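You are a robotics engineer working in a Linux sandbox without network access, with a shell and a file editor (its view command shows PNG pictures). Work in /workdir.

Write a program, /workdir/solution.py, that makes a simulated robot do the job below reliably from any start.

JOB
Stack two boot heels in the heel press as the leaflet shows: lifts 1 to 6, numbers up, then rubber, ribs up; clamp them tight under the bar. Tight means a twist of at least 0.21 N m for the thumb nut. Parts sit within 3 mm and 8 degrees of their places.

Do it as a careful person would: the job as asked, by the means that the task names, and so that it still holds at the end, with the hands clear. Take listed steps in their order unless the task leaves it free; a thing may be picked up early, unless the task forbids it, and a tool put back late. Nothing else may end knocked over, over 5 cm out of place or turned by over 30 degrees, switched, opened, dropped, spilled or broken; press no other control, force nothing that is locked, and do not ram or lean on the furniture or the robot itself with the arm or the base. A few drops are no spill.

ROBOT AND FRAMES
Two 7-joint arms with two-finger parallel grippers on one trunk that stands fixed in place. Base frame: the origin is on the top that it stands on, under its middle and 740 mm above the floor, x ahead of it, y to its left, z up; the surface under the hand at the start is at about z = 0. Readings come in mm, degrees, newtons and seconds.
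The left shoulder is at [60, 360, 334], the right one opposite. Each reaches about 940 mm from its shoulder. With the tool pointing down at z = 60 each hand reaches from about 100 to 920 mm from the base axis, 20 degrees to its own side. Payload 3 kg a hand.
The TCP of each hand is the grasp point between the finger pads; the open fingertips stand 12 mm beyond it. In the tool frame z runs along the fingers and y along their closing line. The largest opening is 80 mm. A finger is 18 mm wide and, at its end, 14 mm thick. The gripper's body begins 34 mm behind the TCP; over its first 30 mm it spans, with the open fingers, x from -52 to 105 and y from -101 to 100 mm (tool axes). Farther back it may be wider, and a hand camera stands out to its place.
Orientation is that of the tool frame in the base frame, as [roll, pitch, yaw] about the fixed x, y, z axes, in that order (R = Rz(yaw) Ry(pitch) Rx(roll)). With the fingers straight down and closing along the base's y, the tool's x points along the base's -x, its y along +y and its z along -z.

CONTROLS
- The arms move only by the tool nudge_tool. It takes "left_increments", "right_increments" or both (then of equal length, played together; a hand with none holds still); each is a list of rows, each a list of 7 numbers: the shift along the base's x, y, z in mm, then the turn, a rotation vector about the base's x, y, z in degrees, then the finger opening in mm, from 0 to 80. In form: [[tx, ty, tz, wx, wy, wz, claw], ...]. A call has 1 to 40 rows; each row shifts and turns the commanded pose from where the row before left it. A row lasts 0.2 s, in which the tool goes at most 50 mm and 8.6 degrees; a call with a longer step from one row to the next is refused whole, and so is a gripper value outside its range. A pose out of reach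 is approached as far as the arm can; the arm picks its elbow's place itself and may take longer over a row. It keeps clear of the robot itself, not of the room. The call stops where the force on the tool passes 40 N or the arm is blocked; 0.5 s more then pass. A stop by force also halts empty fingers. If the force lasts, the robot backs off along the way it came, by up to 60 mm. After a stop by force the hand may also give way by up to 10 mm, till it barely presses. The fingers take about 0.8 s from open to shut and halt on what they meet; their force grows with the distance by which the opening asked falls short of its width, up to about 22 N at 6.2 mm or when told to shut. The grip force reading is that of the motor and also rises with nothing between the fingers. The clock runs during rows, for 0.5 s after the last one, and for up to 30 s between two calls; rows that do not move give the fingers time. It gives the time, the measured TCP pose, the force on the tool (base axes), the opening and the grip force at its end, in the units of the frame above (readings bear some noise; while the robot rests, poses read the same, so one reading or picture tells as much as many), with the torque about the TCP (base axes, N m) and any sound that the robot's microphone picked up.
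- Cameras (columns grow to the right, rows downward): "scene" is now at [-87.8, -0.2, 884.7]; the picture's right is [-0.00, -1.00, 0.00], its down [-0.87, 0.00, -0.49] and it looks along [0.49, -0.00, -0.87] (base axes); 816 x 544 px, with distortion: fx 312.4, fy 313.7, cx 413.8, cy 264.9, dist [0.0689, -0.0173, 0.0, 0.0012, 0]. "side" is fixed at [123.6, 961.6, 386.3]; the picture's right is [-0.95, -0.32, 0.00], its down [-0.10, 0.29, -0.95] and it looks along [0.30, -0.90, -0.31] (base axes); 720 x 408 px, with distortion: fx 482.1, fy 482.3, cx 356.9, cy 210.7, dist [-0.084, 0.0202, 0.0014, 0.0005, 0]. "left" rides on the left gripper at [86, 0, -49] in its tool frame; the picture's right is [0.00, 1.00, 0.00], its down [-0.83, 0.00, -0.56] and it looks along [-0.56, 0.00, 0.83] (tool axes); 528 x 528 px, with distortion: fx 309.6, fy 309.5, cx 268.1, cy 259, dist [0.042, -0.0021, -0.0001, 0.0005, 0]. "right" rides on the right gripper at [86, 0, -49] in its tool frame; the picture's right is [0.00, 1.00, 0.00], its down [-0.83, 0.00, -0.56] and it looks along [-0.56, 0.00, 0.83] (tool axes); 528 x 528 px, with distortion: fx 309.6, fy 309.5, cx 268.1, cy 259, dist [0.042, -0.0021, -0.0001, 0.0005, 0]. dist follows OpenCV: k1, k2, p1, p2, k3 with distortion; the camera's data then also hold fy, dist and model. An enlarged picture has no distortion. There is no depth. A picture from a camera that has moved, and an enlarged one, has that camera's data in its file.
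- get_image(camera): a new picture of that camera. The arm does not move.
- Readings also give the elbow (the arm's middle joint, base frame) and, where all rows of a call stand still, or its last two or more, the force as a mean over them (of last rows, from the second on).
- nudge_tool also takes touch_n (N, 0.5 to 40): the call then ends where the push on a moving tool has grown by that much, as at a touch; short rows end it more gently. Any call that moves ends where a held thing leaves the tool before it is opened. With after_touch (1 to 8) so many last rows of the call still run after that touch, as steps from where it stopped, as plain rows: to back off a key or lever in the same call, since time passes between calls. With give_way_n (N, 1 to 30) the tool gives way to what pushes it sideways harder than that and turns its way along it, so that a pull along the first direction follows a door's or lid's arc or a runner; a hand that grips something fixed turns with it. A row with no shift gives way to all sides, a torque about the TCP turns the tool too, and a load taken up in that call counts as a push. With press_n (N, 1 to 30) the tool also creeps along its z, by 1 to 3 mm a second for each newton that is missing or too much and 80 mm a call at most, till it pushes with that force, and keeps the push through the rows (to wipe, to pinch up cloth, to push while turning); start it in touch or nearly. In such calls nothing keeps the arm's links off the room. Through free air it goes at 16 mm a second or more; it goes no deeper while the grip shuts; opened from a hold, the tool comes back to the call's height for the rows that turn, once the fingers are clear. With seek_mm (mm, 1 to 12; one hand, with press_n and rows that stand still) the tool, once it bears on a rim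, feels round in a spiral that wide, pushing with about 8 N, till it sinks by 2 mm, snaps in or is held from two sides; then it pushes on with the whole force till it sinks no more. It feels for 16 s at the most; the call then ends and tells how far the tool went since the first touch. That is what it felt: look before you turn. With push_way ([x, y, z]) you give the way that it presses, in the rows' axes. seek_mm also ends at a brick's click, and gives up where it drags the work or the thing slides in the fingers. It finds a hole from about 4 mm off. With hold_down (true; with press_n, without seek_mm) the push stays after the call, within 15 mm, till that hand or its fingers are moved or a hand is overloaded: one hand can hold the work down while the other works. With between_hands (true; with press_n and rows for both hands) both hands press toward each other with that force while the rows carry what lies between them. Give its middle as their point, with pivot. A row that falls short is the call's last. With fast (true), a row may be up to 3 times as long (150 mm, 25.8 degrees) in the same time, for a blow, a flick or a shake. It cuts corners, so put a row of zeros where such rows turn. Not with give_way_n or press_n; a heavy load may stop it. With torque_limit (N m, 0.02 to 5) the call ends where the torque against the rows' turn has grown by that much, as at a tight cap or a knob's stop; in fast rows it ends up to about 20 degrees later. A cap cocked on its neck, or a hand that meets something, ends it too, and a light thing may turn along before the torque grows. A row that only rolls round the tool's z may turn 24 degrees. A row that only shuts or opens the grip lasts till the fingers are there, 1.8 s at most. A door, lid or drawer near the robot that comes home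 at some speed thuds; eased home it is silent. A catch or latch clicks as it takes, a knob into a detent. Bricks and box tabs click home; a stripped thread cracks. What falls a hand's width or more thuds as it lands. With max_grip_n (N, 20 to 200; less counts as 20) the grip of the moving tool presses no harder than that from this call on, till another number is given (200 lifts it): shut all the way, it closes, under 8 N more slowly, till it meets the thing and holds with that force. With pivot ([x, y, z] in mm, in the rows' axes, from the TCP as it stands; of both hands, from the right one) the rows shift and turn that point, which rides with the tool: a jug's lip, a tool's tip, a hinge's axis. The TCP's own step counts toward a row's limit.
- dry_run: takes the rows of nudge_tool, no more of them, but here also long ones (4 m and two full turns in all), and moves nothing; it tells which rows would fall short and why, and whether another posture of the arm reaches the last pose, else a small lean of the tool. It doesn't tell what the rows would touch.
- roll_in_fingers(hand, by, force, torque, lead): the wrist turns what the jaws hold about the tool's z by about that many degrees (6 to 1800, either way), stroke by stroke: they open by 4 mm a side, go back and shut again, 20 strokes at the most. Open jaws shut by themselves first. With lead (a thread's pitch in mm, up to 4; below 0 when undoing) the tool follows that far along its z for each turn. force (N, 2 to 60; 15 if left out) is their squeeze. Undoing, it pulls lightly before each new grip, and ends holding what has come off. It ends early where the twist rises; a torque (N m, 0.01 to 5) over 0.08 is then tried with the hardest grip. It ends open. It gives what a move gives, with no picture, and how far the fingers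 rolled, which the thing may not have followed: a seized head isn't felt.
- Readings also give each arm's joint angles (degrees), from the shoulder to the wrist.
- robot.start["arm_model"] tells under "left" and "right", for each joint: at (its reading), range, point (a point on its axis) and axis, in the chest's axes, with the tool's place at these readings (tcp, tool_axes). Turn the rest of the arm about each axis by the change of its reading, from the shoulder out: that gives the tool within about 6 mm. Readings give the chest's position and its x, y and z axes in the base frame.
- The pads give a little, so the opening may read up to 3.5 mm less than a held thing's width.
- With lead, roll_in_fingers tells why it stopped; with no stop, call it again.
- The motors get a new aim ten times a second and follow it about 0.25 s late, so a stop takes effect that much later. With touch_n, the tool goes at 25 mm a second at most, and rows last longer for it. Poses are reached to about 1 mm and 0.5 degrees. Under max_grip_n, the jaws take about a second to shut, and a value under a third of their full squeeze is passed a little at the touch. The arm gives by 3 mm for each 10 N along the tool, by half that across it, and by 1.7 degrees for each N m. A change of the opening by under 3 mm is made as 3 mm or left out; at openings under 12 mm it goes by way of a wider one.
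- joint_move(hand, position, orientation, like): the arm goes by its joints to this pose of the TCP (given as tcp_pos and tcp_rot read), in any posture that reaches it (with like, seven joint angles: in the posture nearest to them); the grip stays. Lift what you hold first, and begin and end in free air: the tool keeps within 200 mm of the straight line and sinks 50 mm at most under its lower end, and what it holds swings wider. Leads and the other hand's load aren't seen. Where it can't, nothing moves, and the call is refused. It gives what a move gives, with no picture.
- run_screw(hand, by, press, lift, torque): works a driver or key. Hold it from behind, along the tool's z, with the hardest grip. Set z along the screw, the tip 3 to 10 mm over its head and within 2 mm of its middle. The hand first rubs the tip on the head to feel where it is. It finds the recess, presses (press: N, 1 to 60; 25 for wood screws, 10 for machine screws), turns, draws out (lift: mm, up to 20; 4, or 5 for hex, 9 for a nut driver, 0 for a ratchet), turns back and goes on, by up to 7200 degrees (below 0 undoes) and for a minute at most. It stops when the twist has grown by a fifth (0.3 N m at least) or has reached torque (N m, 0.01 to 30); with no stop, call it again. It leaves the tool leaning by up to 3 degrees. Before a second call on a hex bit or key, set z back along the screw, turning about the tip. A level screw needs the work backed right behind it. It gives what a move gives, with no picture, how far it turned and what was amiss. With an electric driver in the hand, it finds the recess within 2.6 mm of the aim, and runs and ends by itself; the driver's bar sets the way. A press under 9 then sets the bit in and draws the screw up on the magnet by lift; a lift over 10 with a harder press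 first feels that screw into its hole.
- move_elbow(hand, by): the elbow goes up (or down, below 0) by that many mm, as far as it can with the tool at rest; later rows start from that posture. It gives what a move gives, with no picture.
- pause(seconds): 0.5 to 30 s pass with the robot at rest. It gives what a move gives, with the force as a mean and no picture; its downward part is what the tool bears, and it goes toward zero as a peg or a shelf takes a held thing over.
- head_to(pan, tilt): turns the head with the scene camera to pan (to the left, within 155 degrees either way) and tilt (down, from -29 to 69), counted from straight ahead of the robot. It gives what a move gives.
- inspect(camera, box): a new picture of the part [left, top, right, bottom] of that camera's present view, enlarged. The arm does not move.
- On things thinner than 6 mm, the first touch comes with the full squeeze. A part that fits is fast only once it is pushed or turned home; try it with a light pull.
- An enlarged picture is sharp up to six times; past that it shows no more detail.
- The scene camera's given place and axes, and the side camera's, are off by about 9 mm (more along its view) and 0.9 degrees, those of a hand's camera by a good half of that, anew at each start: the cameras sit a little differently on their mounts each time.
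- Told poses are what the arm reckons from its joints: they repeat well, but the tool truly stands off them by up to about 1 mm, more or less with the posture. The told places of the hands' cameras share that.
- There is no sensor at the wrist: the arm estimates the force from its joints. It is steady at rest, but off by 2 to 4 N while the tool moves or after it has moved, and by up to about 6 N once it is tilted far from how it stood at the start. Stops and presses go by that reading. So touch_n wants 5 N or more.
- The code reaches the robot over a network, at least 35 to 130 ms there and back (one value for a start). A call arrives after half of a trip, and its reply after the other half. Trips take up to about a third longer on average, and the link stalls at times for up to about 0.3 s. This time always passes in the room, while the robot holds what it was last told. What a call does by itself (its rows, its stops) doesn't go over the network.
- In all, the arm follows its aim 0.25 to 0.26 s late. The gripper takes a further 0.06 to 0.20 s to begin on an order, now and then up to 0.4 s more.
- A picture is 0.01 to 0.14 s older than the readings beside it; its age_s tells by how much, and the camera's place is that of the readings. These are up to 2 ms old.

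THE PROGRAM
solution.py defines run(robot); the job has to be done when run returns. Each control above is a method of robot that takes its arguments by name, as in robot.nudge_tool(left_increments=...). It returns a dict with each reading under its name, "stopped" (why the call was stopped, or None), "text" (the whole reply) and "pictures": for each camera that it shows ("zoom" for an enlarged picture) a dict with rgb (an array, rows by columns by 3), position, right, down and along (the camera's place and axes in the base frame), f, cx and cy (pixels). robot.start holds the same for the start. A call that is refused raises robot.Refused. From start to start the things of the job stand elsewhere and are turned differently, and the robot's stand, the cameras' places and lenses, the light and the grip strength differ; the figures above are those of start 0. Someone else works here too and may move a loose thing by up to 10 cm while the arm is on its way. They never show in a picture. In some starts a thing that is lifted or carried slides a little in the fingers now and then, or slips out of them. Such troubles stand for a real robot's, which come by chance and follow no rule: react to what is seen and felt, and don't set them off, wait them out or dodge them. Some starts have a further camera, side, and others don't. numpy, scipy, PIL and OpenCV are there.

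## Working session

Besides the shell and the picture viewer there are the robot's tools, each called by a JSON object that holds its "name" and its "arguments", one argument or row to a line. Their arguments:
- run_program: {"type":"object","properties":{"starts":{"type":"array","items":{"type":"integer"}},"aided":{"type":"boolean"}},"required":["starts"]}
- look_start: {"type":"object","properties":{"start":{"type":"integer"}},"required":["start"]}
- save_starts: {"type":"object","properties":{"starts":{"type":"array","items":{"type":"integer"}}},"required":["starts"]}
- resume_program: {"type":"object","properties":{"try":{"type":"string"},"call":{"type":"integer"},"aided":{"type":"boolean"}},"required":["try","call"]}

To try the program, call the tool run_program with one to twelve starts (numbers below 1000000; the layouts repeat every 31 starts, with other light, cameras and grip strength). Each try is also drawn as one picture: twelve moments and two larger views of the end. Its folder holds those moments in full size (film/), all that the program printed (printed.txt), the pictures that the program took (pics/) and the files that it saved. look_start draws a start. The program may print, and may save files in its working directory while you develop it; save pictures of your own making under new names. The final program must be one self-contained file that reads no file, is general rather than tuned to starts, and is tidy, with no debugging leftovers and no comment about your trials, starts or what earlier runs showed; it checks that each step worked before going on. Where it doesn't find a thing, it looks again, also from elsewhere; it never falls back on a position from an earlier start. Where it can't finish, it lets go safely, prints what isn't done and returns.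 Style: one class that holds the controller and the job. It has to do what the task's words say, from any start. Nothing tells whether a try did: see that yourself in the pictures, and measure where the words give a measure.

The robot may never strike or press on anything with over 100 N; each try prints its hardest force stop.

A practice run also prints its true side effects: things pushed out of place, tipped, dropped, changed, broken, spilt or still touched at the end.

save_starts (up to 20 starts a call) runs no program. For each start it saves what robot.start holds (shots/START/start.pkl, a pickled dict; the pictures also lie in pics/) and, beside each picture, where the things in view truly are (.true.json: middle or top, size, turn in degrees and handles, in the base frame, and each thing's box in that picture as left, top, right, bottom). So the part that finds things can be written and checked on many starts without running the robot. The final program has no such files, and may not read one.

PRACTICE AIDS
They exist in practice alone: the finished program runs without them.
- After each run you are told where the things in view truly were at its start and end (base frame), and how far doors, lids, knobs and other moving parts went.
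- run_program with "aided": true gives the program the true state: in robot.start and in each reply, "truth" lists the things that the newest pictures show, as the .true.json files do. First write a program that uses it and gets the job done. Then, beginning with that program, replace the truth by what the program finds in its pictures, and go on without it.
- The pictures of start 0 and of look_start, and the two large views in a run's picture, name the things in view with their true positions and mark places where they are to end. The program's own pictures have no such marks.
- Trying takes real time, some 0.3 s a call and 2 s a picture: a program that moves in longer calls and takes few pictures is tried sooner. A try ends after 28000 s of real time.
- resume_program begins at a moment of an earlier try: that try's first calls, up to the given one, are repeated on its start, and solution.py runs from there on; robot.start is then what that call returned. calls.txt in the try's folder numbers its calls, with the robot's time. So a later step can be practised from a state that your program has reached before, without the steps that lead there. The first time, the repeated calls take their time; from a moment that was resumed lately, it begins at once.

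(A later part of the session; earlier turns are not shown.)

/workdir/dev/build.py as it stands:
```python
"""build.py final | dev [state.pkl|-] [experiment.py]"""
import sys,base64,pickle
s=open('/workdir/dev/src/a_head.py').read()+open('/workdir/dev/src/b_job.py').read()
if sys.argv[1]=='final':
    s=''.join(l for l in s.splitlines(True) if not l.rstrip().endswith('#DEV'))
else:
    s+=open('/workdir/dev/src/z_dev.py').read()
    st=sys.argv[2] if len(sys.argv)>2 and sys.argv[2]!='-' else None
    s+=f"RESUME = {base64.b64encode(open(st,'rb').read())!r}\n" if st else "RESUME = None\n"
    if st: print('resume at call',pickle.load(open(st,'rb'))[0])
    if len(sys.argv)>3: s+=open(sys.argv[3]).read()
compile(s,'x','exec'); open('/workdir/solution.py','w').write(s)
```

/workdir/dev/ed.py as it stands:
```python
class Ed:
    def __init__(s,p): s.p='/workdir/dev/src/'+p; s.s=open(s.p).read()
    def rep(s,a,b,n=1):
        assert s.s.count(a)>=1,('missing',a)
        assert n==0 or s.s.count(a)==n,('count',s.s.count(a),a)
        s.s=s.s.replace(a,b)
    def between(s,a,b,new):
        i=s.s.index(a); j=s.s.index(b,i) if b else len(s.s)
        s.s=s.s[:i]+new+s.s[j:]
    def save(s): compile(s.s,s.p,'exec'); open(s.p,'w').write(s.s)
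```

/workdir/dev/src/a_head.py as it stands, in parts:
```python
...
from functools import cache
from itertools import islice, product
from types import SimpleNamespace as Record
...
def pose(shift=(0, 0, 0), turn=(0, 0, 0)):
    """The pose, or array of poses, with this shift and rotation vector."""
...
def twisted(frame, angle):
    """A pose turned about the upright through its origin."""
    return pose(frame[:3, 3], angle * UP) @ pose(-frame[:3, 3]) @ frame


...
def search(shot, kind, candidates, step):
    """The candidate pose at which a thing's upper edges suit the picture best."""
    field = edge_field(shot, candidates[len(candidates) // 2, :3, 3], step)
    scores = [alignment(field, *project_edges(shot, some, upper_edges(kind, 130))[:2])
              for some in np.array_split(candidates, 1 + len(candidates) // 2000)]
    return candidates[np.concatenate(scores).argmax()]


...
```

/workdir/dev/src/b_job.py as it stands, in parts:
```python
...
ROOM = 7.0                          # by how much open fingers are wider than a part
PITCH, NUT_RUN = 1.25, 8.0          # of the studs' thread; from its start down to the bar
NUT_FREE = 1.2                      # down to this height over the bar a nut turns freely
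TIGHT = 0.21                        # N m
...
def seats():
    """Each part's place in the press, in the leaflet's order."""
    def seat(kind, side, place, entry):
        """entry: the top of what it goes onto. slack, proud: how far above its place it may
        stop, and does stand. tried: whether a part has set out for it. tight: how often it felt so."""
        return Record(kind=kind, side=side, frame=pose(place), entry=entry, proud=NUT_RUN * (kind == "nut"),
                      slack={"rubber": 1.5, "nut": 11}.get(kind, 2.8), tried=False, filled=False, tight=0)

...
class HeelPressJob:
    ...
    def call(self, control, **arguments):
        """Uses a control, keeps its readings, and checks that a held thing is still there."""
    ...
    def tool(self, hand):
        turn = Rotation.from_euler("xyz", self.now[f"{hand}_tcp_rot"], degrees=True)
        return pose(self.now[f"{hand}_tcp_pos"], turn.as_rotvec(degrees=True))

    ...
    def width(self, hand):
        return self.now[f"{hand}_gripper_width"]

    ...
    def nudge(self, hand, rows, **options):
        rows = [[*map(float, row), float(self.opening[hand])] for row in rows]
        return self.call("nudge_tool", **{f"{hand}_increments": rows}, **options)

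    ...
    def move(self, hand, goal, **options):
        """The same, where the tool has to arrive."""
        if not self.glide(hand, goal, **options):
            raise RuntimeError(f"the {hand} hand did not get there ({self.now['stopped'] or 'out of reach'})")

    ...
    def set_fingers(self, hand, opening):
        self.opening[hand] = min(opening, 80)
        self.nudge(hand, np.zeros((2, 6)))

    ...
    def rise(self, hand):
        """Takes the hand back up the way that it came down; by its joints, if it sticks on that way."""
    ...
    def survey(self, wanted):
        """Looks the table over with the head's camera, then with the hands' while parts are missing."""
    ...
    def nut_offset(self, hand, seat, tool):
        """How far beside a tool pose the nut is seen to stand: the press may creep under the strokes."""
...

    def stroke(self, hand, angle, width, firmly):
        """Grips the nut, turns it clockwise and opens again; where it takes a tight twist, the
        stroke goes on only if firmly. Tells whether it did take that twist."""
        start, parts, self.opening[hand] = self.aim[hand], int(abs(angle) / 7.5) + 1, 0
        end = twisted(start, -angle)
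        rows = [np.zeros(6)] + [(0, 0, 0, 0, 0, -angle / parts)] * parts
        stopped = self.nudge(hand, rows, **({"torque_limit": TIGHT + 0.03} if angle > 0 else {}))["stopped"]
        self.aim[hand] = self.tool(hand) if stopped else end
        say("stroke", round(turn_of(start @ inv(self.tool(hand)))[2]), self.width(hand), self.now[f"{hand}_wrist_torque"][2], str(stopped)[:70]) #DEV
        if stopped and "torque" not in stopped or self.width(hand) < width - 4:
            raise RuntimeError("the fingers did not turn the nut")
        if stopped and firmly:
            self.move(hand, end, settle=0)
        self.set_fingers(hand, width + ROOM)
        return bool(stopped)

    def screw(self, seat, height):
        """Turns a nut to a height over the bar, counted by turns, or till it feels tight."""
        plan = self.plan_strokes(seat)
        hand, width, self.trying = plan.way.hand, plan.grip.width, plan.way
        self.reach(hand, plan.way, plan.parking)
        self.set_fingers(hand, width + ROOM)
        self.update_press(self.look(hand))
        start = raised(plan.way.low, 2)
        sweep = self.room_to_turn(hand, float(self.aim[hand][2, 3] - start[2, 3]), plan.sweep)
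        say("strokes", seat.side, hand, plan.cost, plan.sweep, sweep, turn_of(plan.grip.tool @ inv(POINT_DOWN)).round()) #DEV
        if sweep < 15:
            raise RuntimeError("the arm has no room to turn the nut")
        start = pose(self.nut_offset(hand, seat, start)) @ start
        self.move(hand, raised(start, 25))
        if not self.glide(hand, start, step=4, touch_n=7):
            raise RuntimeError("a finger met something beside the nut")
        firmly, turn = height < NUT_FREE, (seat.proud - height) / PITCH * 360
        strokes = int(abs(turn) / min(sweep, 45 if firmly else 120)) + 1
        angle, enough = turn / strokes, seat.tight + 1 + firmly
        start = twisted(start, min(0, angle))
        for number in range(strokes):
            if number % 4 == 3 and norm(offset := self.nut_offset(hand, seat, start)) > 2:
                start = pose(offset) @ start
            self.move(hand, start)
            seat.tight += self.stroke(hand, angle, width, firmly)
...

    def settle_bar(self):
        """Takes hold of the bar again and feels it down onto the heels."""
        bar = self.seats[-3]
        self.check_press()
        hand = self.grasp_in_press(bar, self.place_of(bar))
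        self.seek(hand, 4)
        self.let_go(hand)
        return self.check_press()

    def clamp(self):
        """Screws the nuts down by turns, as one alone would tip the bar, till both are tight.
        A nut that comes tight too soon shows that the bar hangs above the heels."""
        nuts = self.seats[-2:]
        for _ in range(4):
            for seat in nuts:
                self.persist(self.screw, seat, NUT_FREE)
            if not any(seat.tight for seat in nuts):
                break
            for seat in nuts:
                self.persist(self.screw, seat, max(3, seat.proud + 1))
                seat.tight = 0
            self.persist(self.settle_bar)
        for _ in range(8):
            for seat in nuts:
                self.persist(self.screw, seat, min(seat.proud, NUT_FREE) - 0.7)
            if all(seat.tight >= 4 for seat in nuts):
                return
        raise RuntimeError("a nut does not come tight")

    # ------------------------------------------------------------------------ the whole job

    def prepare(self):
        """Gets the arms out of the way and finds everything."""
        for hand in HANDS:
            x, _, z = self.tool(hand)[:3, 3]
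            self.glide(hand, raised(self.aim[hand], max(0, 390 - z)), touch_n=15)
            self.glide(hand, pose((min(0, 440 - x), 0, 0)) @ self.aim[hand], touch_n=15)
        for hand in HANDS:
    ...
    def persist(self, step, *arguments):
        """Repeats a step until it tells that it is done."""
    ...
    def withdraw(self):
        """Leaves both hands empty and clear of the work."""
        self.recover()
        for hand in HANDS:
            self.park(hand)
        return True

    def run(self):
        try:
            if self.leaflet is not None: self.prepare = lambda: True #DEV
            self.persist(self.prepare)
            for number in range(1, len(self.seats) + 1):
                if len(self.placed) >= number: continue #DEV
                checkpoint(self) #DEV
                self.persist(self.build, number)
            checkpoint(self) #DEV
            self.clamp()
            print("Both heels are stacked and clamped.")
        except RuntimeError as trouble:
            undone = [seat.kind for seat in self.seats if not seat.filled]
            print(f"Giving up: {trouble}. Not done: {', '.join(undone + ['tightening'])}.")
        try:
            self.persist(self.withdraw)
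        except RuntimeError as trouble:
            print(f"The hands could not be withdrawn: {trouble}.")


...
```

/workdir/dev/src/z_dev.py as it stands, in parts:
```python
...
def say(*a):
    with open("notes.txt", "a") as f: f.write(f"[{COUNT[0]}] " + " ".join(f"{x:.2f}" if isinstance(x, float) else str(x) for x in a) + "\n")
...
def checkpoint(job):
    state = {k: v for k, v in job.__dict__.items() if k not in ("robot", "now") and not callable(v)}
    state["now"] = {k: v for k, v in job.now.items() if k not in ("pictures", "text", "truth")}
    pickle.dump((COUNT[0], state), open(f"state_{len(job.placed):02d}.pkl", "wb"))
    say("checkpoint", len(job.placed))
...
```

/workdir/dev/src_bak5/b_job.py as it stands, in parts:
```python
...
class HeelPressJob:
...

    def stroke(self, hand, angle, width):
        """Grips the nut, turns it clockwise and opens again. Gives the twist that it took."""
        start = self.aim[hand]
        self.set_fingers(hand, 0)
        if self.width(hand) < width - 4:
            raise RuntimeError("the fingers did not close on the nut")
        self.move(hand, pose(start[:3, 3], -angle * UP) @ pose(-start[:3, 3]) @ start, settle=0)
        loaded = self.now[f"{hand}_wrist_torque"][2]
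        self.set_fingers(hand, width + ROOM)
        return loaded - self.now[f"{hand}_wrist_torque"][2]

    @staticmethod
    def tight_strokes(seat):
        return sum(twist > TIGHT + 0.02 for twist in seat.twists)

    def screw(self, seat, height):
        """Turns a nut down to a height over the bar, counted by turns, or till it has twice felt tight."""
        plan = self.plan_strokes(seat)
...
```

```bash
cd /workdir/runs; python3 - <<'EOF'
import re,glob,collections,numpy as np
for d in sorted(glob.glob('046_start*')):
    R=collections.defaultdict(list); ws=[]; lean={}
    for l in open(d+'/notes.txt'):
        w=l.split()
        if len(w)<2: continue
        if w[1]=='nudge': ws.append(float(re.search(r' w ([\d.]+)',l)[1]))
        elif w[1]=='strokes': lean[w[2]]=l.split('[')[-1].split()[1]
        elif w[1]=='twist': R[w[2]].append((float(w[5]),ws[-3],ws[-2],float(w[4])))
    for s,r in R.items():
        r=np.array(r); free=r[r[:,0]>1.3] if '113' not in d else r[r[:,0]>2.5]; t=r[len(free):]
        print(d[9:],s,lean[s],'free start',free[:,1].min(),free[:,1].max(),'end',free[:,2].min(),free[:,2].max(),'rise',(free[:,2]-free[:,1]).max().round(1),'|',' '.join(f"{round((b-np.median(free[:,2]))*10)}" + (f"({round((a-np.median(free[:,2]))*10)})" if a-np.median(free[:,2])>0.15 else '') for p,a,b,q in t[:26]))
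EOF
```

```text
100 1 0. free start 29.4 29.6 end 29.3 29.6 rise 0.0 | 0 -7 -7 -7 -7 -3 -1 0 -1 -1 0 0 -3 -1 0 0 -1 0 -5 -7 -1 -1 -1 0 0 0
100 -1 42. free start 28.7 29.4 end 28.7 29.4 rise 0.0 | 1 1 0 1 1 -6 -4 -6 -6 1 -6 3 -2 -6 -6 0 -4 1 0 -4 -4 1 1 1 1 -6
102 1 0. free start 28.5 28.9 end 28.5 28.9 rise 0.0 | -1 5(5) 5(5) 5(5) 7(7) 5(5) 7(7) 7(7) 5(5) -1 5(3) 3(3) 7(7) 7(7) 7(7) 1(7)
102 -1 30. free start 28.5 28.9 end 28.5 28.9 rise 0.0 | 4(4) 6(6) 4(4) 6(6) 2(2) 2(2) 4(2) 4(4) 4(4) 0 4 2 2 -2 -2 4 2
109 1 0. free start 28.9 29.4 end 28.9 29.4 rise 0.0 | -2 -5 -5 -5 -5 -7 -1 -3 -1 -4 -5 1 -1
109 -1 0. free start 28.4 28.7 end 28.4 28.7 rise 0.2 | 0 6(6) 2(2) 6(6) 3(4) 2(2) 0 6 2(6) 0(6) 4(6) 4(6) 6(6) 6(6)
111 1 0. free start 28.7 28.7 end 28.7 28.7 rise 0.0 | 0 6(6) 6(6) 3(3) 6(6) 6(6) 6(6) 0 0 0(3) 0(3) 0(3) 0(3) 6(3) 9 3 3 6(6) 6(6) 6(6) 6(6) 6(6) 6(6) 0(3) 0(6) 9(6)
111 -1 0. free start 28.7 29.3 end 28.7 29.3 rise 0.0 | 0 3(3) 3(3) 3(3) 0(3) 0 0 0(3) 0(3) 3(3) 0(3) 9(3) 3(3) 6(3) 3(3) 6(3) 6(3) 3(3) 3(3) 0(3) 3(3) 6(3) 3(3) 0(3) 0(3) 0(3)
113 1 0. free start 28.3 28.6 end 28.3 28.6 rise 0.0 | 8(3) 8(8) 11(8) 3(8) 3(8) 3(8)
113 -1 42. free start 28.6 29.1 end 28.6 29.1 rise 0.0 | -3 -3(2) -3 -3 0
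114 1 0. free start 28.4 29.0 end 28.4 29.0 rise 0.0 | 0 0 0 6(6) 6(6) 8(8) 6(6) 6(6) 2(2) 8(8) 0(8) 0(2) 0 0
114 -1 0. free start 28.4 29.3 end 28.4 29.3 rise 0.0 | 2(2) 0 -2 0 0 -6 -6 -6 -6 -6 -6 -6 -4 -4
115 1 0. free start 28.3 28.8 end 28.3 28.8 rise 0.0 | 1 3(3) -2 1 3(3) 1 6(6) 3(3) 1 1 1(6) 6(3) 6(6) 6(6) 6(6) 6(6)
115 -1 0. free start 28.3 29.4 end 28.3 29.4 rise 0.0 | -3 -3 0 0 -5 -3 -3 -3 -3 -5 0 0 -5 -5
116 1 0. free start 29.3 29.5 end 29.3 29.5 rise 0.0 | -1 -1 -1 -1 -7 0 -1 -8 -8 -1 -7 -4 0 -7 -7 -7 -1 -1 0 0 1 0 1 0 -4 -6
116 -1 0. free start 28.6 29.5 end 28.6 29.5 rise 0.0 | 0 6(6) 7(7) 6(6) 6(6) 4(4) 1 0(3) 0 0 6 1 6 6 7 0 1 6 6 6 8 3 3 3 7 7
118 1 0. free start 28.6 29.3 end 28.6 29.3 rise 0.0 | -2 2(2) -2 4(4) 2(2) 0 2(2) 4(4) 0(2) 0(4) 0(2) 2 4(4) 4(4)
118 -1 0. free start 28.4 28.6 end 28.4 28.6 rise 0.0 | -2 0 2(2) 0 4(4) 2(2) 4(4) 4 4(4) 4(4) 4(4) 0(4) 4(7) 4(7) 4(4)
119 1 0. free start 28.6 29.7 end 28.6 29.7 rise 0.0 | -5 -5 -5 3(3) -3 -5 -5 3(3) -3 -3 -3 -3(3) 3(3) 0(3) 3(3) 3 3 -5 3(3) 0(3) 0(3) -3(3) 3 3(3) 3(3) 3(3)
119 -1 0. free start 28.6 29.1 end 28.6 29.1 rise 0.0 | 0 5(5) 0 5(5) 0(5) 0 0(8) 0(5) 8 5(2) 5(2) 8(2) 0(2) 0(2) 0(2) 8(2) 8(2) 0 0 0
94 1 0. free start 28.4 29.2 end 28.4 28.8 rise 0.0 | 0 0 4(4) 8(8) 4(4) 0 8(8) 4(4) 4(4) 0(4) 0(8) 8(8) 4(8) 4(8) 8(8) 8(8) 8(8) 8(8)
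94 -1 42. free start 28.4 28.8 end 28.4 28.4 rise 0.0 | 0 0 0 8(8) 8(8) 8(8) 8(8) 0(8) 0(4) 4(4) 4(4) 4(8) 4(8)
99 1 0. free start 29.2 29.5 end 29.2 29.5 rise 0.0 | -2 -2 -2 -2 -10 -2 -2 -2 -6 -6 1 -2 -2 1 -2 1 -2 -2 -6
99 -1 42. free start 28.4 28.8 end 28.4 28.8 rise 0.4 | -4 -4 -4(4) 4(4) -4 0 -4 -4 -4 4 7 7 4 4 4 4 7 7 -4
```

```bash
cd /workdir/dev; cat > /tmp/ed10.py <<'EOF'
import sys; sys.path.insert(0,'/workdir/dev')
from ed import Ed
e=Ed('b_job.py')
e.rep('''tried: whether a part has set out for it. tight: how often it felt so."""''','''tried: whether a part has set out for it. strokes: made on it."""''')
e.rep('tried=False, filled=False, tight=0)','tried=False, filled=False, strokes=[])')
e.between('''    def stroke(self, hand, angle, width, firmly):''','''    def screw(self''','''    def stroke(self, hand, angle, width):
        """Grips the nut, turns it clockwise and opens again. Tells the twist that it took, and
        whether the fingers slid over the knurl, which moves them in or out."""
        self.set_fingers(hand, 0)
        gripped = self.width(hand)
        if gripped < width - 4:
            raise RuntimeError("the fingers did not close on the nut")
        self.move(hand, twisted(self.aim[hand], -angle), settle=0)
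        loaded, slid = self.now[f"{hand}_wrist_torque"][2], abs(self.width(hand) - gripped) > 0.25
        self.set_fingers(hand, width + ROOM)
        return Record(twist=loaded - self.now[f"{hand}_wrist_torque"][2], slid=slid)

    @staticmethod
    def tight_strokes(seat):
        return sum(stroke.twist > TIGHT + 0.02 for stroke in seat.strokes)

''')
e.rep('''        """Turns a nut to a height over the bar, counted by turns, or till it feels tight."""''','''        """Turns a nut to a height over the bar, counted by turns, or till it has twice felt tight.
        Near the bar the strokes are short and uneven, so that they end all over the knurl."""''')
e.between('''        firmly, turn = height''','''    def settle_bar''','''        way, enough = np.sign(seat.proud - height), self.tight_strokes(seat) + 2
        start = twisted(start, min(0, way * sweep))
        for number in count(1):
            if way * (seat.proud - height) <= 0 or self.tight_strokes(seat) == enough:
                break
            if number % 4 == 0 and norm(offset := self.nut_offset(hand, seat, start)) > 2:
                start = pose(offset) @ start
            self.move(hand, start)
            careful = way > 0 and seat.proud < NUT_FREE + 1
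            angle = min(sweep, 45) * self.random.uniform(0.5, 1) if careful else way * sweep
            stroke = self.stroke(hand, angle, width)
            seat.strokes += [stroke] * careful
            seat.proud -= angle / 360 * PITCH
            say("twist", seat.side, round(angle), stroke.twist, seat.proud, "SLID" * stroke.slid) #DEV
        self.rise(hand)
        return True

''')
e.between('''    def clamp(self):''','''    # ------------------------------------------------------------------------ the whole job''','''    def run_down(self, nuts):
        """Brings the nuts near the bar. One that sticks so soon shows that the bar hangs above the heels."""
        for _ in range(4):
            for seat in nuts:
                seat.strokes = []
                self.persist(self.screw, seat, NUT_FREE)
            if all(sum(stroke.slid + (stroke.twist > TIGHT) for stroke in seat.strokes) < 3 for seat in nuts):
                return
            for seat in nuts:
                self.persist(self.screw, seat, seat.proud + 2)
            self.persist(self.settle_bar)
        raise RuntimeError("the bar does not come down on the heels")

    def tighten(self, nuts):
        """Screws the nuts down by turns, as one alone would tip the bar, till both are tight."""
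        for _ in range(8):
            for seat in nuts:
                self.persist(self.screw, seat, seat.proud - 0.8)
            if min(map(self.tight_strokes, nuts)) >= 4:
                return
        if min(max(stroke.twist for stroke in seat.strokes) for seat in nuts) < TIGHT:
            raise RuntimeError("a nut does not come tight")

''')
e.rep('''            self.clamp()
''','''            self.run_down(self.seats[-2:])
            self.tighten(self.seats[-2:])
''')
e.save()
e=Ed('a_head.py'); e.rep('from itertools import islice, product','from itertools import count, islice, product'); e.save()
EOF
python3 /tmp/ed10.py; cat > e22.py <<'EOF'
def EXPERIMENT(job):
    job.persist(job.prepare)
    job.seats = job.seats[-3:]
    job.survey("bar")
    for n in (1, 2, 3): job.persist(job.build, n)
    nuts = job.seats[-2:]
    job.run_down(nuts)
    for _ in range(3):
        for seat in nuts: job.persist(job.screw, seat, seat.proud - 0.8)
    checkpoint(job)
    stroke = job.stroke
    def probe(hand, angle, width):
        start = job.aim[hand]; first = []
        def yaw():
            r = job.call("get_image", camera=hand); t = r["truth"]; t = t["things"] if isinstance(t, dict) else t
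            n = [x for x in t if "nut" in x["name"] and norm(np.subtract(x["centre"][:2], start[:2, 3])) < 20]
            if n and not first: first.append(1); print(n[0])
            return n[0]["yaw"] if n else None
        def torque(): return job.now[hand + "_wrist_torque"][2]
        out = [yaw()]
        for rep in range(4): job.move(hand, start); stroke(hand, 45, width)
        out.append(("slow", yaw()))
        P = []
        for rep in range(3):
            job.move(hand, start); z = []
            for i in range(3): job.nudge(hand, np.zeros((1, 6))); z.append(torque())
            job.set_fingers(hand, 0); p = []
            for i in range(12): job.move(hand, twisted(start, -4 * (i + 1)), settle=0); p.append(torque())
            job.set_fingers(hand, width + ROOM)
            for i in range(3): job.nudge(hand, np.zeros((1, 6))); z.append(torque())
            P.append(np.array(p) - np.mean(z))
        print(hand, "lean", round(np.degrees(np.arccos(-start[2, 2]))), "profile", np.mean(P, 0).round(2), "sd", np.std(P, 0, ddof=1).mean().round(2))
        out.append(("steps", yaw()))
        for rep in range(4):
            job.move(hand, start); job.set_fingers(hand, 0)
            job.nudge(hand, [(0, 0, 0, 0, 0, -25)] * 2, fast=True); job.aim[hand] = twisted(start, -50); job.set_fingers(hand, width + ROOM)
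        out.append(("fast", yaw()))
        job.move(hand, start)
        if start[2, 2] < -0.99:
            for tq in (0.21, 0.24, 0.27, 0.3):
                r = job.call("roll_in_fingers", hand=hand, by=60, force=22, torque=tq, lead=1.25); job.aim[hand] = job.tool(hand)
                out.append((tq, "rose" in str(r["stopped"]), yaw())); job.move(hand, start)
        print(out)
        return Record(twist=0, slid=False)
    job.stroke = probe
    for seat in nuts: job.screw(seat, seat.proud - 0.01)
    job.withdraw()
EOF
python3 build.py dev - e22.py
```

```text
(no output)
```

{"name": "run_program", "arguments": {
  "starts": [100,111],
  "aided": true
}}

```text
start 100: the program ran to its end; ended at 254 s after 135 calls; force stops 0; side effects: none; picture: runs/053_start100/film.png
truly, at the start (base frame, mm): heel press middle [239.0, 292.0, 44.0], turned -93.0 degrees; heel lift middle [459.0, 13.0, 4.0], turned -92.0 degrees; heel lift middle [220.0, 115.0, 4.0], turned -105.0 degrees; heel lift middle [352.0, 466.0, 4.0], turned -96.0 degrees; heel lift middle [185.0, 2.0, 4.0], turned -78.0 degrees; heel lift middle [438.0, 602.0, 4.0], turned -100.0 degrees; heel lift middle [319.0, 115.0, 4.0], turned -84.0 degrees; heel lift middle [256.0, 490.0, 4.0], turned -94.0 degrees; heel lift middle [473.0, 191.0, 4.0], turned -99.0 degrees; heel lift middle [340.0, 618.0, 4.0], turned -86.0 degrees; heel lift middle [433.0, 466.0, 4.0], turned -84.0 degrees; heel lift middle [459.0, 107.0, 4.0], turned -88.0 degrees; rubber top piece middle [466.0, 366.0, 3.0], turned -94.0 degrees; rubber top piece middle [371.0, 37.0, 3.0], turned -127.0 degrees; clamp bar middle [346.0, 295.0, 6.0], turned -99.0 degrees; thumb nut middle [438.0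, 279.0, 7.0], turned -95.0 degrees
truly, at the end (base frame, mm): heel press middle [239.0, 292.0, 44.0], turned -93.0 degrees; heel lift middle [459.0, 13.0, 4.0], turned -92.0 degrees; heel lift middle [220.0, 115.0, 4.0], turned -105.0 degrees; heel lift middle [352.0, 466.0, 4.0], turned -96.0 degrees; heel lift middle [185.0, 2.0, 4.0], turned -78.0 degrees; heel lift middle [438.0, 602.0, 4.0], turned -100.0 degrees; heel lift middle [319.0, 115.0, 4.0], turned -84.0 degrees; heel lift middle [256.0, 490.0, 4.0], turned -94.0 degrees; heel lift middle [473.0, 191.0, 4.0], turned -99.0 degrees; heel lift middle [340.0, 618.0, 4.0], turned -86.0 degrees; heel lift middle [433.0, 466.0, 4.0], turned -84.0 degrees; heel lift middle [459.0, 107.0, 4.0], turned -88.0 degrees; rubber top piece middle [466.0, 366.0, 3.0], turned -94.0 degrees; rubber top piece middle [371.0, 37.0, 3.0], turned -127.0 degrees; clamp bar middle [233.0, 293.0, 66.0], turned -93.0 degrees; thumb nut middle [229.0, 194.0, 87.0], turned -128.0 degrees
Traceback (most recent call last):
  File "solution.py", line 1854, in run
    (EXPERIMENT or HeelPressJob.run)(job)
    ~~~~~~~~~~~~~~~~~~~~~~~~~~~~~~~~^^^^^
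  File "solution.py", line 1869, in EXPERIMENT
    job.run_down(nuts)
    ~~~~~~~~~~~~^^^^^^
  File "solution.py", line 1706, in run_down
    self.persist(self.screw, seat, NUT_FREE)
    ~~~~~~~~~~~~^^^^^^^^^^^^^^^^^^^^^^^^^^^^
  File "solution.py", line 1761, in persist
    if step(*arguments):
       ~~~~^^^^^^^^^^^^
  File "solution.py", line 1686, in screw
    seat.strokes += [stroke] * careful
                    ~~~~~~~~~^~~~~~~~~
TypeError: can't multiply sequence by non-int of type 'numpy.bool'

calls 135 pictures 38 real 181 cpu 28 MB 268

start 111: the program ran to its end; ended at 204 s after 114 calls; force stops 0; side effects: none; picture: runs/053_start111/film.png
truly, at the start (base frame, mm): heel press middle [223.0, 91.0, 44.0], turned -93.0 degrees; heel lift middle [245.0, 374.0, 4.0], turned -76.0 degrees; heel lift middle [463.0, -208.0, 4.0], turned -69.0 degrees; heel lift middle [247.0, -90.0, 4.0], turned -81.0 degrees; heel lift middle [334.0, 285.0, 4.0], turned -98.0 degrees; heel lift middle [229.0, -199.0, 4.0], turned -89.0 degrees; heel lift middle [461.0, 365.0, 4.0], turned -88.0 degrees; heel lift middle [334.0, -47.0, 4.0], turned -98.0 degrees; heel lift middle [212.0, 264.0, 4.0], turned -72.0 degrees; heel lift middle [423.0, 9.0, 4.0], turned -111.0 degrees; heel lift middle [376.0, 367.0, 4.0], turned -109.0 degrees; heel lift middle [486.0, 284.0, 4.0], turned -55.0 degrees; heel lift middle [438.0, -88.0, 4.0], turned -95.0 degrees; rubber top piece middle [474.0, 184.0, 3.0], turned -67.0 degrees; rubber top piece middle [381.0, -201.0, 3.0], turned -73.0 degrees; clamp bar middle [344.0, 115.0, 6.0], turned -94.0 degrees
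truly, at the end (base frame, mm): heel press middle [223.0, 91.0, 44.0], turned -93.0 degrees; heel lift middle [245.0, 374.0, 4.0], turned -76.0 degrees; heel lift middle [463.0, -208.0, 4.0], turned -69.0 degrees; heel lift middle [247.0, -90.0, 4.0], turned -81.0 degrees; heel lift middle [334.0, 285.0, 4.0], turned -98.0 degrees; heel lift middle [229.0, -199.0, 4.0], turned -89.0 degrees; heel lift middle [461.0, 365.0, 4.0], turned -88.0 degrees; heel lift middle [334.0, -47.0, 4.0], turned -98.0 degrees; heel lift middle [212.0, 264.0, 4.0], turned -72.0 degrees; heel lift middle [423.0, 9.0, 4.0], turned -111.0 degrees; heel lift middle [376.0, 367.0, 4.0], turned -109.0 degrees; heel lift middle [486.0, 284.0, 4.0], turned -55.0 degrees; heel lift middle [438.0, -88.0, 4.0], turned -95.0 degrees; rubber top piece middle [474.0, 184.0, 3.0], turned -67.0 degrees; rubber top piece middle [381.0, -201.0, 3.0], turned -73.0 degrees; clamp bar middle [217.0, 92.0, 66.0], turned -93.0 degrees
Traceback (most recent call last):
  File "solution.py", line 1854, in run
    (EXPERIMENT or HeelPressJob.run)(job)
    ~~~~~~~~~~~~~~~~~~~~~~~~~~~~~~~~^^^^^
  File "solution.py", line 1869, in EXPERIMENT
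    job.run_down(nuts)
    ~~~~~~~~~~~~^^^^^^
  File "solution.py", line 1706, in run_down
    self.persist(self.screw, seat, NUT_FREE)
    ~~~~~~~~~~~~^^^^^^^^^^^^^^^^^^^^^^^^^^^^
  File "solution.py", line 1761, in persist
    if step(*arguments):
       ~~~~^^^^^^^^^^^^
  File "solution.py", line 1686, in screw
    seat.strokes += [stroke] * careful
                    ~~~~~~~~~^~~~~~~~~
TypeError: can't multiply sequence by non-int of type 'numpy.bool'

calls 114 pictures 35 real 149 cpu 29 MB 246
```

```bash
cd /workdir/dev; wc -l src/*.py; grep -n "def \|^class " src/b_job.py
```

```text
  559 src/a_head.py
 1239 src/b_job.py
   63 src/z_dev.py
 1861 total
17:def stance(yaw, lean, place=(0, 0, 0)):
22:def tip_depth(lean):
27:def pinch(kind, yaw, lean, cost, uses, offset=0):
37:def dab(kind, yaw, lean):
45:def grips(kind):
68:def snatches(kind, frame):
91:def seats():
93:    def seat(kind, side, place, entry):
113:class HeelPressJob:
116:    def __init__(self, robot):
135:    def call(self, control, **arguments):
147:    def tool(self, hand):
151:    def joints(self, hand):
154:    def width(self, hand):
157:    def spheres_now(self, hand):
165:    def placed(self):
168:    def place_of(self, seat):
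171:    def things(self, apart_from=None):
176:    def posts(self):
184:    def fixtures(self):
197:    def arm_gap(self, hand, joints, others):
212:    def hand_gap(tools, opening, boxes, load=None):
224:    def strain(self, hand, joints):
233:    def posture(self, hand, high, low=None):
247:    def descents(self, hand, low, opening, boxes, highest=None):
264:    def access(self, thing, frame, highest=None):
270:        def ways(hand, rank):
276:    def access_to_seat(self, thing, seat):
282:    def transfer(grips, source, target, use="seat"):
295:    def free_places(self, thing):
302:    def slides(self, thing):
318:    def hand_passes(self, slide):
323:    def plan(self, thing, seat):
342:    def plan_rescue(self, thing):
348:        def access(frame, highest):
362:    def plan_handover(self):
385:    def plan_strokes(self, seat):
401:    def clearance(self, hand, joints):
409:    def leg_is_clear(self, hand, start, end, margin):
416:    def stopovers(self, hand, ends, margin):
429:    def route(self, hand, goal, direct):
456:    def nudge(self, hand, rows, **options):
460:    def glide(self, hand, goal, step=25.0, settle=2, **options):
472:    def move(self, hand, goal, **options):
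477:    def seek(self, hand, width):
483:    def set_fingers(self, hand, opening):
487:    def hop(self, hand, joints):
501:    def swing(self, hand, goal):
509:    def rise(self, hand):
519:    def travel(self, hand, goal):
523:    def parked(self, hand, parking=slice(None)):
526:    def park(self, hand):
530:    def reach(self, hand, way, parking):
541:    def lens_of(picture):
546:    def carrier(self, camera):
549:    def look(self, camera, centre=None, radius=None):
569:    def viewpoint(self, hand, target, distance, yaw, lean):
576:    def look_from(self, hand, view, target, radius):
585:    def look_over(self, target, distance=280):
595:    def sight_press(self, shot, guess, span, spread=(3, 3, 6, 1, 1, 2)):
612:    def find_press(self):
628:    def find_leaflet(self):
633:    def correct_mount(self, camera, sightings, spread):
637:        def unpack(x):
640:        def misfit(x):
652:    def calibrate(self, from_head):
673:    def identify(self, shot, spot):
685:    def convincing(found, seen=0.3, holes=0.55):
690:    def note(self, found):
693:    def forget(self, thing):
696:    def scan(self, shot, centre, span, doubted=None):
711:    def scan_for_bar(self, shot, centre):
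717:    def scan_for_stray(self, shots, kind, centre):
733:    def missing(self):
737:    def check_press(self):
742:    def survey(self, wanted):
778:    def sight_loose(self, hand, kind, expected):
797:    def approach(self, thing, plan):
819:    def close_on(self, kind, frame, plan):
828:    def sight_held(self, shot):
843:    def sight_both(self, hand):
855:    def let_go(self, hand):
861:    def look_again(self, hand, kind, place):
870:    def slide(self, kind, frame, plan):
884:    def set_down(self):
895:    def turn_over(self):
913:    def thread(self, seat, plan):
921:        def tool_for(height):
927:        def height():
958:    def cramped(self, bar, seat):
964:    def grasp_in_press(self, thing, frame):
978:    def make_room(self):
990:    def update_press(self, shot, spread=(2, 2, 0, 0, 0, 1), span=0):
997:    def confirm(self, seat, shot):
1011:    def look_for_seated(self, seat):
1018:    def stacks_are_whole(self):
1026:    def fill(self, seat):
1056:    def build(self, number):
1063:    def nut_offset(self, hand, seat, tool):
1074:    def room_to_turn(self, hand, drop, sweep):
1083:    def stroke(self, hand, angle, width):
1096:    def tight_strokes(seat):
1099:    def screw(self, seat, height):
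1133:    def settle_bar(self):
1142:    def run_down(self, nuts):
1155:    def tighten(self, nuts):
1167:    def prepare(self):
1182:    def recover(self):
1194:    def persist(self, step, *arguments):
1210:    def withdraw(self):
1217:    def run(self):
1238:def run(robot):
```

```bash
cd /workdir/dev; cat e22.py; echo ------; cat e21.py; echo -----; cat build.py
```

```text
def EXPERIMENT(job):
    job.persist(job.prepare)
    job.seats = job.seats[-3:]
    job.survey("bar")
    for n in (1, 2, 3): job.persist(job.build, n)
    nuts = job.seats[-2:]
    job.run_down(nuts)
    for _ in range(3):
        for seat in nuts: job.persist(job.screw, seat, seat.proud - 0.8)
    checkpoint(job)
    stroke = job.stroke
    def probe(hand, angle, width):
        start = job.aim[hand]; first = []
        def yaw():
            r = job.call("get_image", camera=hand); t = r["truth"]; t = t["things"] if isinstance(t, dict) else t
            n = [x for x in t if "nut" in x["name"] and norm(np.subtract(x["centre"][:2], start[:2, 3])) < 20]
            if n and not first: first.append(1); print(n[0])
            return n[0]["yaw"] if n else None
        def torque(): return job.now[hand + "_wrist_torque"][2]
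        out = [yaw()]
        for rep in range(4): job.move(hand, start); stroke(hand, 45, width)
        out.append(("slow", yaw()))
        P = []
        for rep in range(3):
            job.move(hand, start); z = []
            for i in range(3): job.nudge(hand, np.zeros((1, 6))); z.append(torque())
            job.set_fingers(hand, 0); p = []
            for i in range(12): job.move(hand, twisted(start, -4 * (i + 1)), settle=0); p.append(torque())
            job.set_fingers(hand, width + ROOM)
            for i in range(3): job.nudge(hand, np.zeros((1, 6))); z.append(torque())
            P.append(np.array(p) - np.mean(z))
        print(hand, "lean", round(np.degrees(np.arccos(-start[2, 2]))), "profile", np.mean(P, 0).round(2), "sd", np.std(P, 0, ddof=1).mean().round(2))
        out.append(("steps", yaw()))
        for rep in range(4):
            job.move(hand, start); job.set_fingers(hand, 0)
            job.nudge(hand, [(0, 0, 0, 0, 0, -25)] * 2, fast=True); job.aim[hand] = twisted(start, -50); job.set_fingers(hand, width + ROOM)
        out.append(("fast", yaw()))
        job.move(hand, start)
        if start[2, 2] < -0.99:
            for tq in (0.21, 0.24, 0.27, 0.3):
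                r = job.call("roll_in_fingers", hand=hand, by=60, force=22, torque=tq, lead=1.25); job.aim[hand] = job.tool(hand)
                out.append((tq, "rose" in str(r["stopped"]), yaw())); job.move(hand, start)
        print(out)
        return Record(twist=0, slid=False)
    job.stroke = probe
    for seat in nuts: job.screw(seat, seat.proud - 0.01)
    job.withdraw()
------
def EXPERIMENT(job):
    job.persist(job.prepare)
    job.seats = job.seats[-3:]
    job.survey("bar")
    seek, once = job.seek, []
    def hang(hand, width):
        if width == 4 and not once:
            once.append(1); R = job.press[:3, :3]; base = job.tool(hand)
            d = [(-2.5, 0), (0, 2.5), (2.5, 0)][int(job.press[1, 3]) % 3]
            for h, k in ((12, 0), (12, 1), (-1.5, 1)): job.glide(hand, pose(R @ (k * d[0], k * d[1], h)) @ base, step=2)
            print("hung", d, ((job.tool(hand) @ job.held.hold)[2, 3] - 61).round(1))
        else:
            z = job.tool(hand)[2, 3]; seek(hand, width); print("seek", (job.tool(hand)[2, 3] - z).round(1))
    job.seek = hang
    for n in (1, 2, 3): job.persist(job.build, n)
    checkpoint(job)
    job.clamp()
    job.withdraw()
-----
"""build.py final | dev [state.pkl|-] [experiment.py]"""
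import sys,base64,pickle
s=open('/workdir/dev/src/a_head.py').read()+open('/workdir/dev/src/b_job.py').read()
if sys.argv[1]=='final':
    s=''.join(l for l in s.splitlines(True) if not l.rstrip().endswith('#DEV'))
else:
    s+=open('/workdir/dev/src/z_dev.py').read()
    st=sys.argv[2] if len(sys.argv)>2 and sys.argv[2]!='-' else None
    s+=f"RESUME = {base64.b64encode(open(st,'rb').read())!r}\n" if st else "RESUME = None\n"
    if st: print('resume at call',pickle.load(open(st,'rb'))[0])
    if len(sys.argv)>3: s+=open(sys.argv[3]).read()
compile(s,'x','exec'); open('/workdir/solution.py','w').write(s)
```

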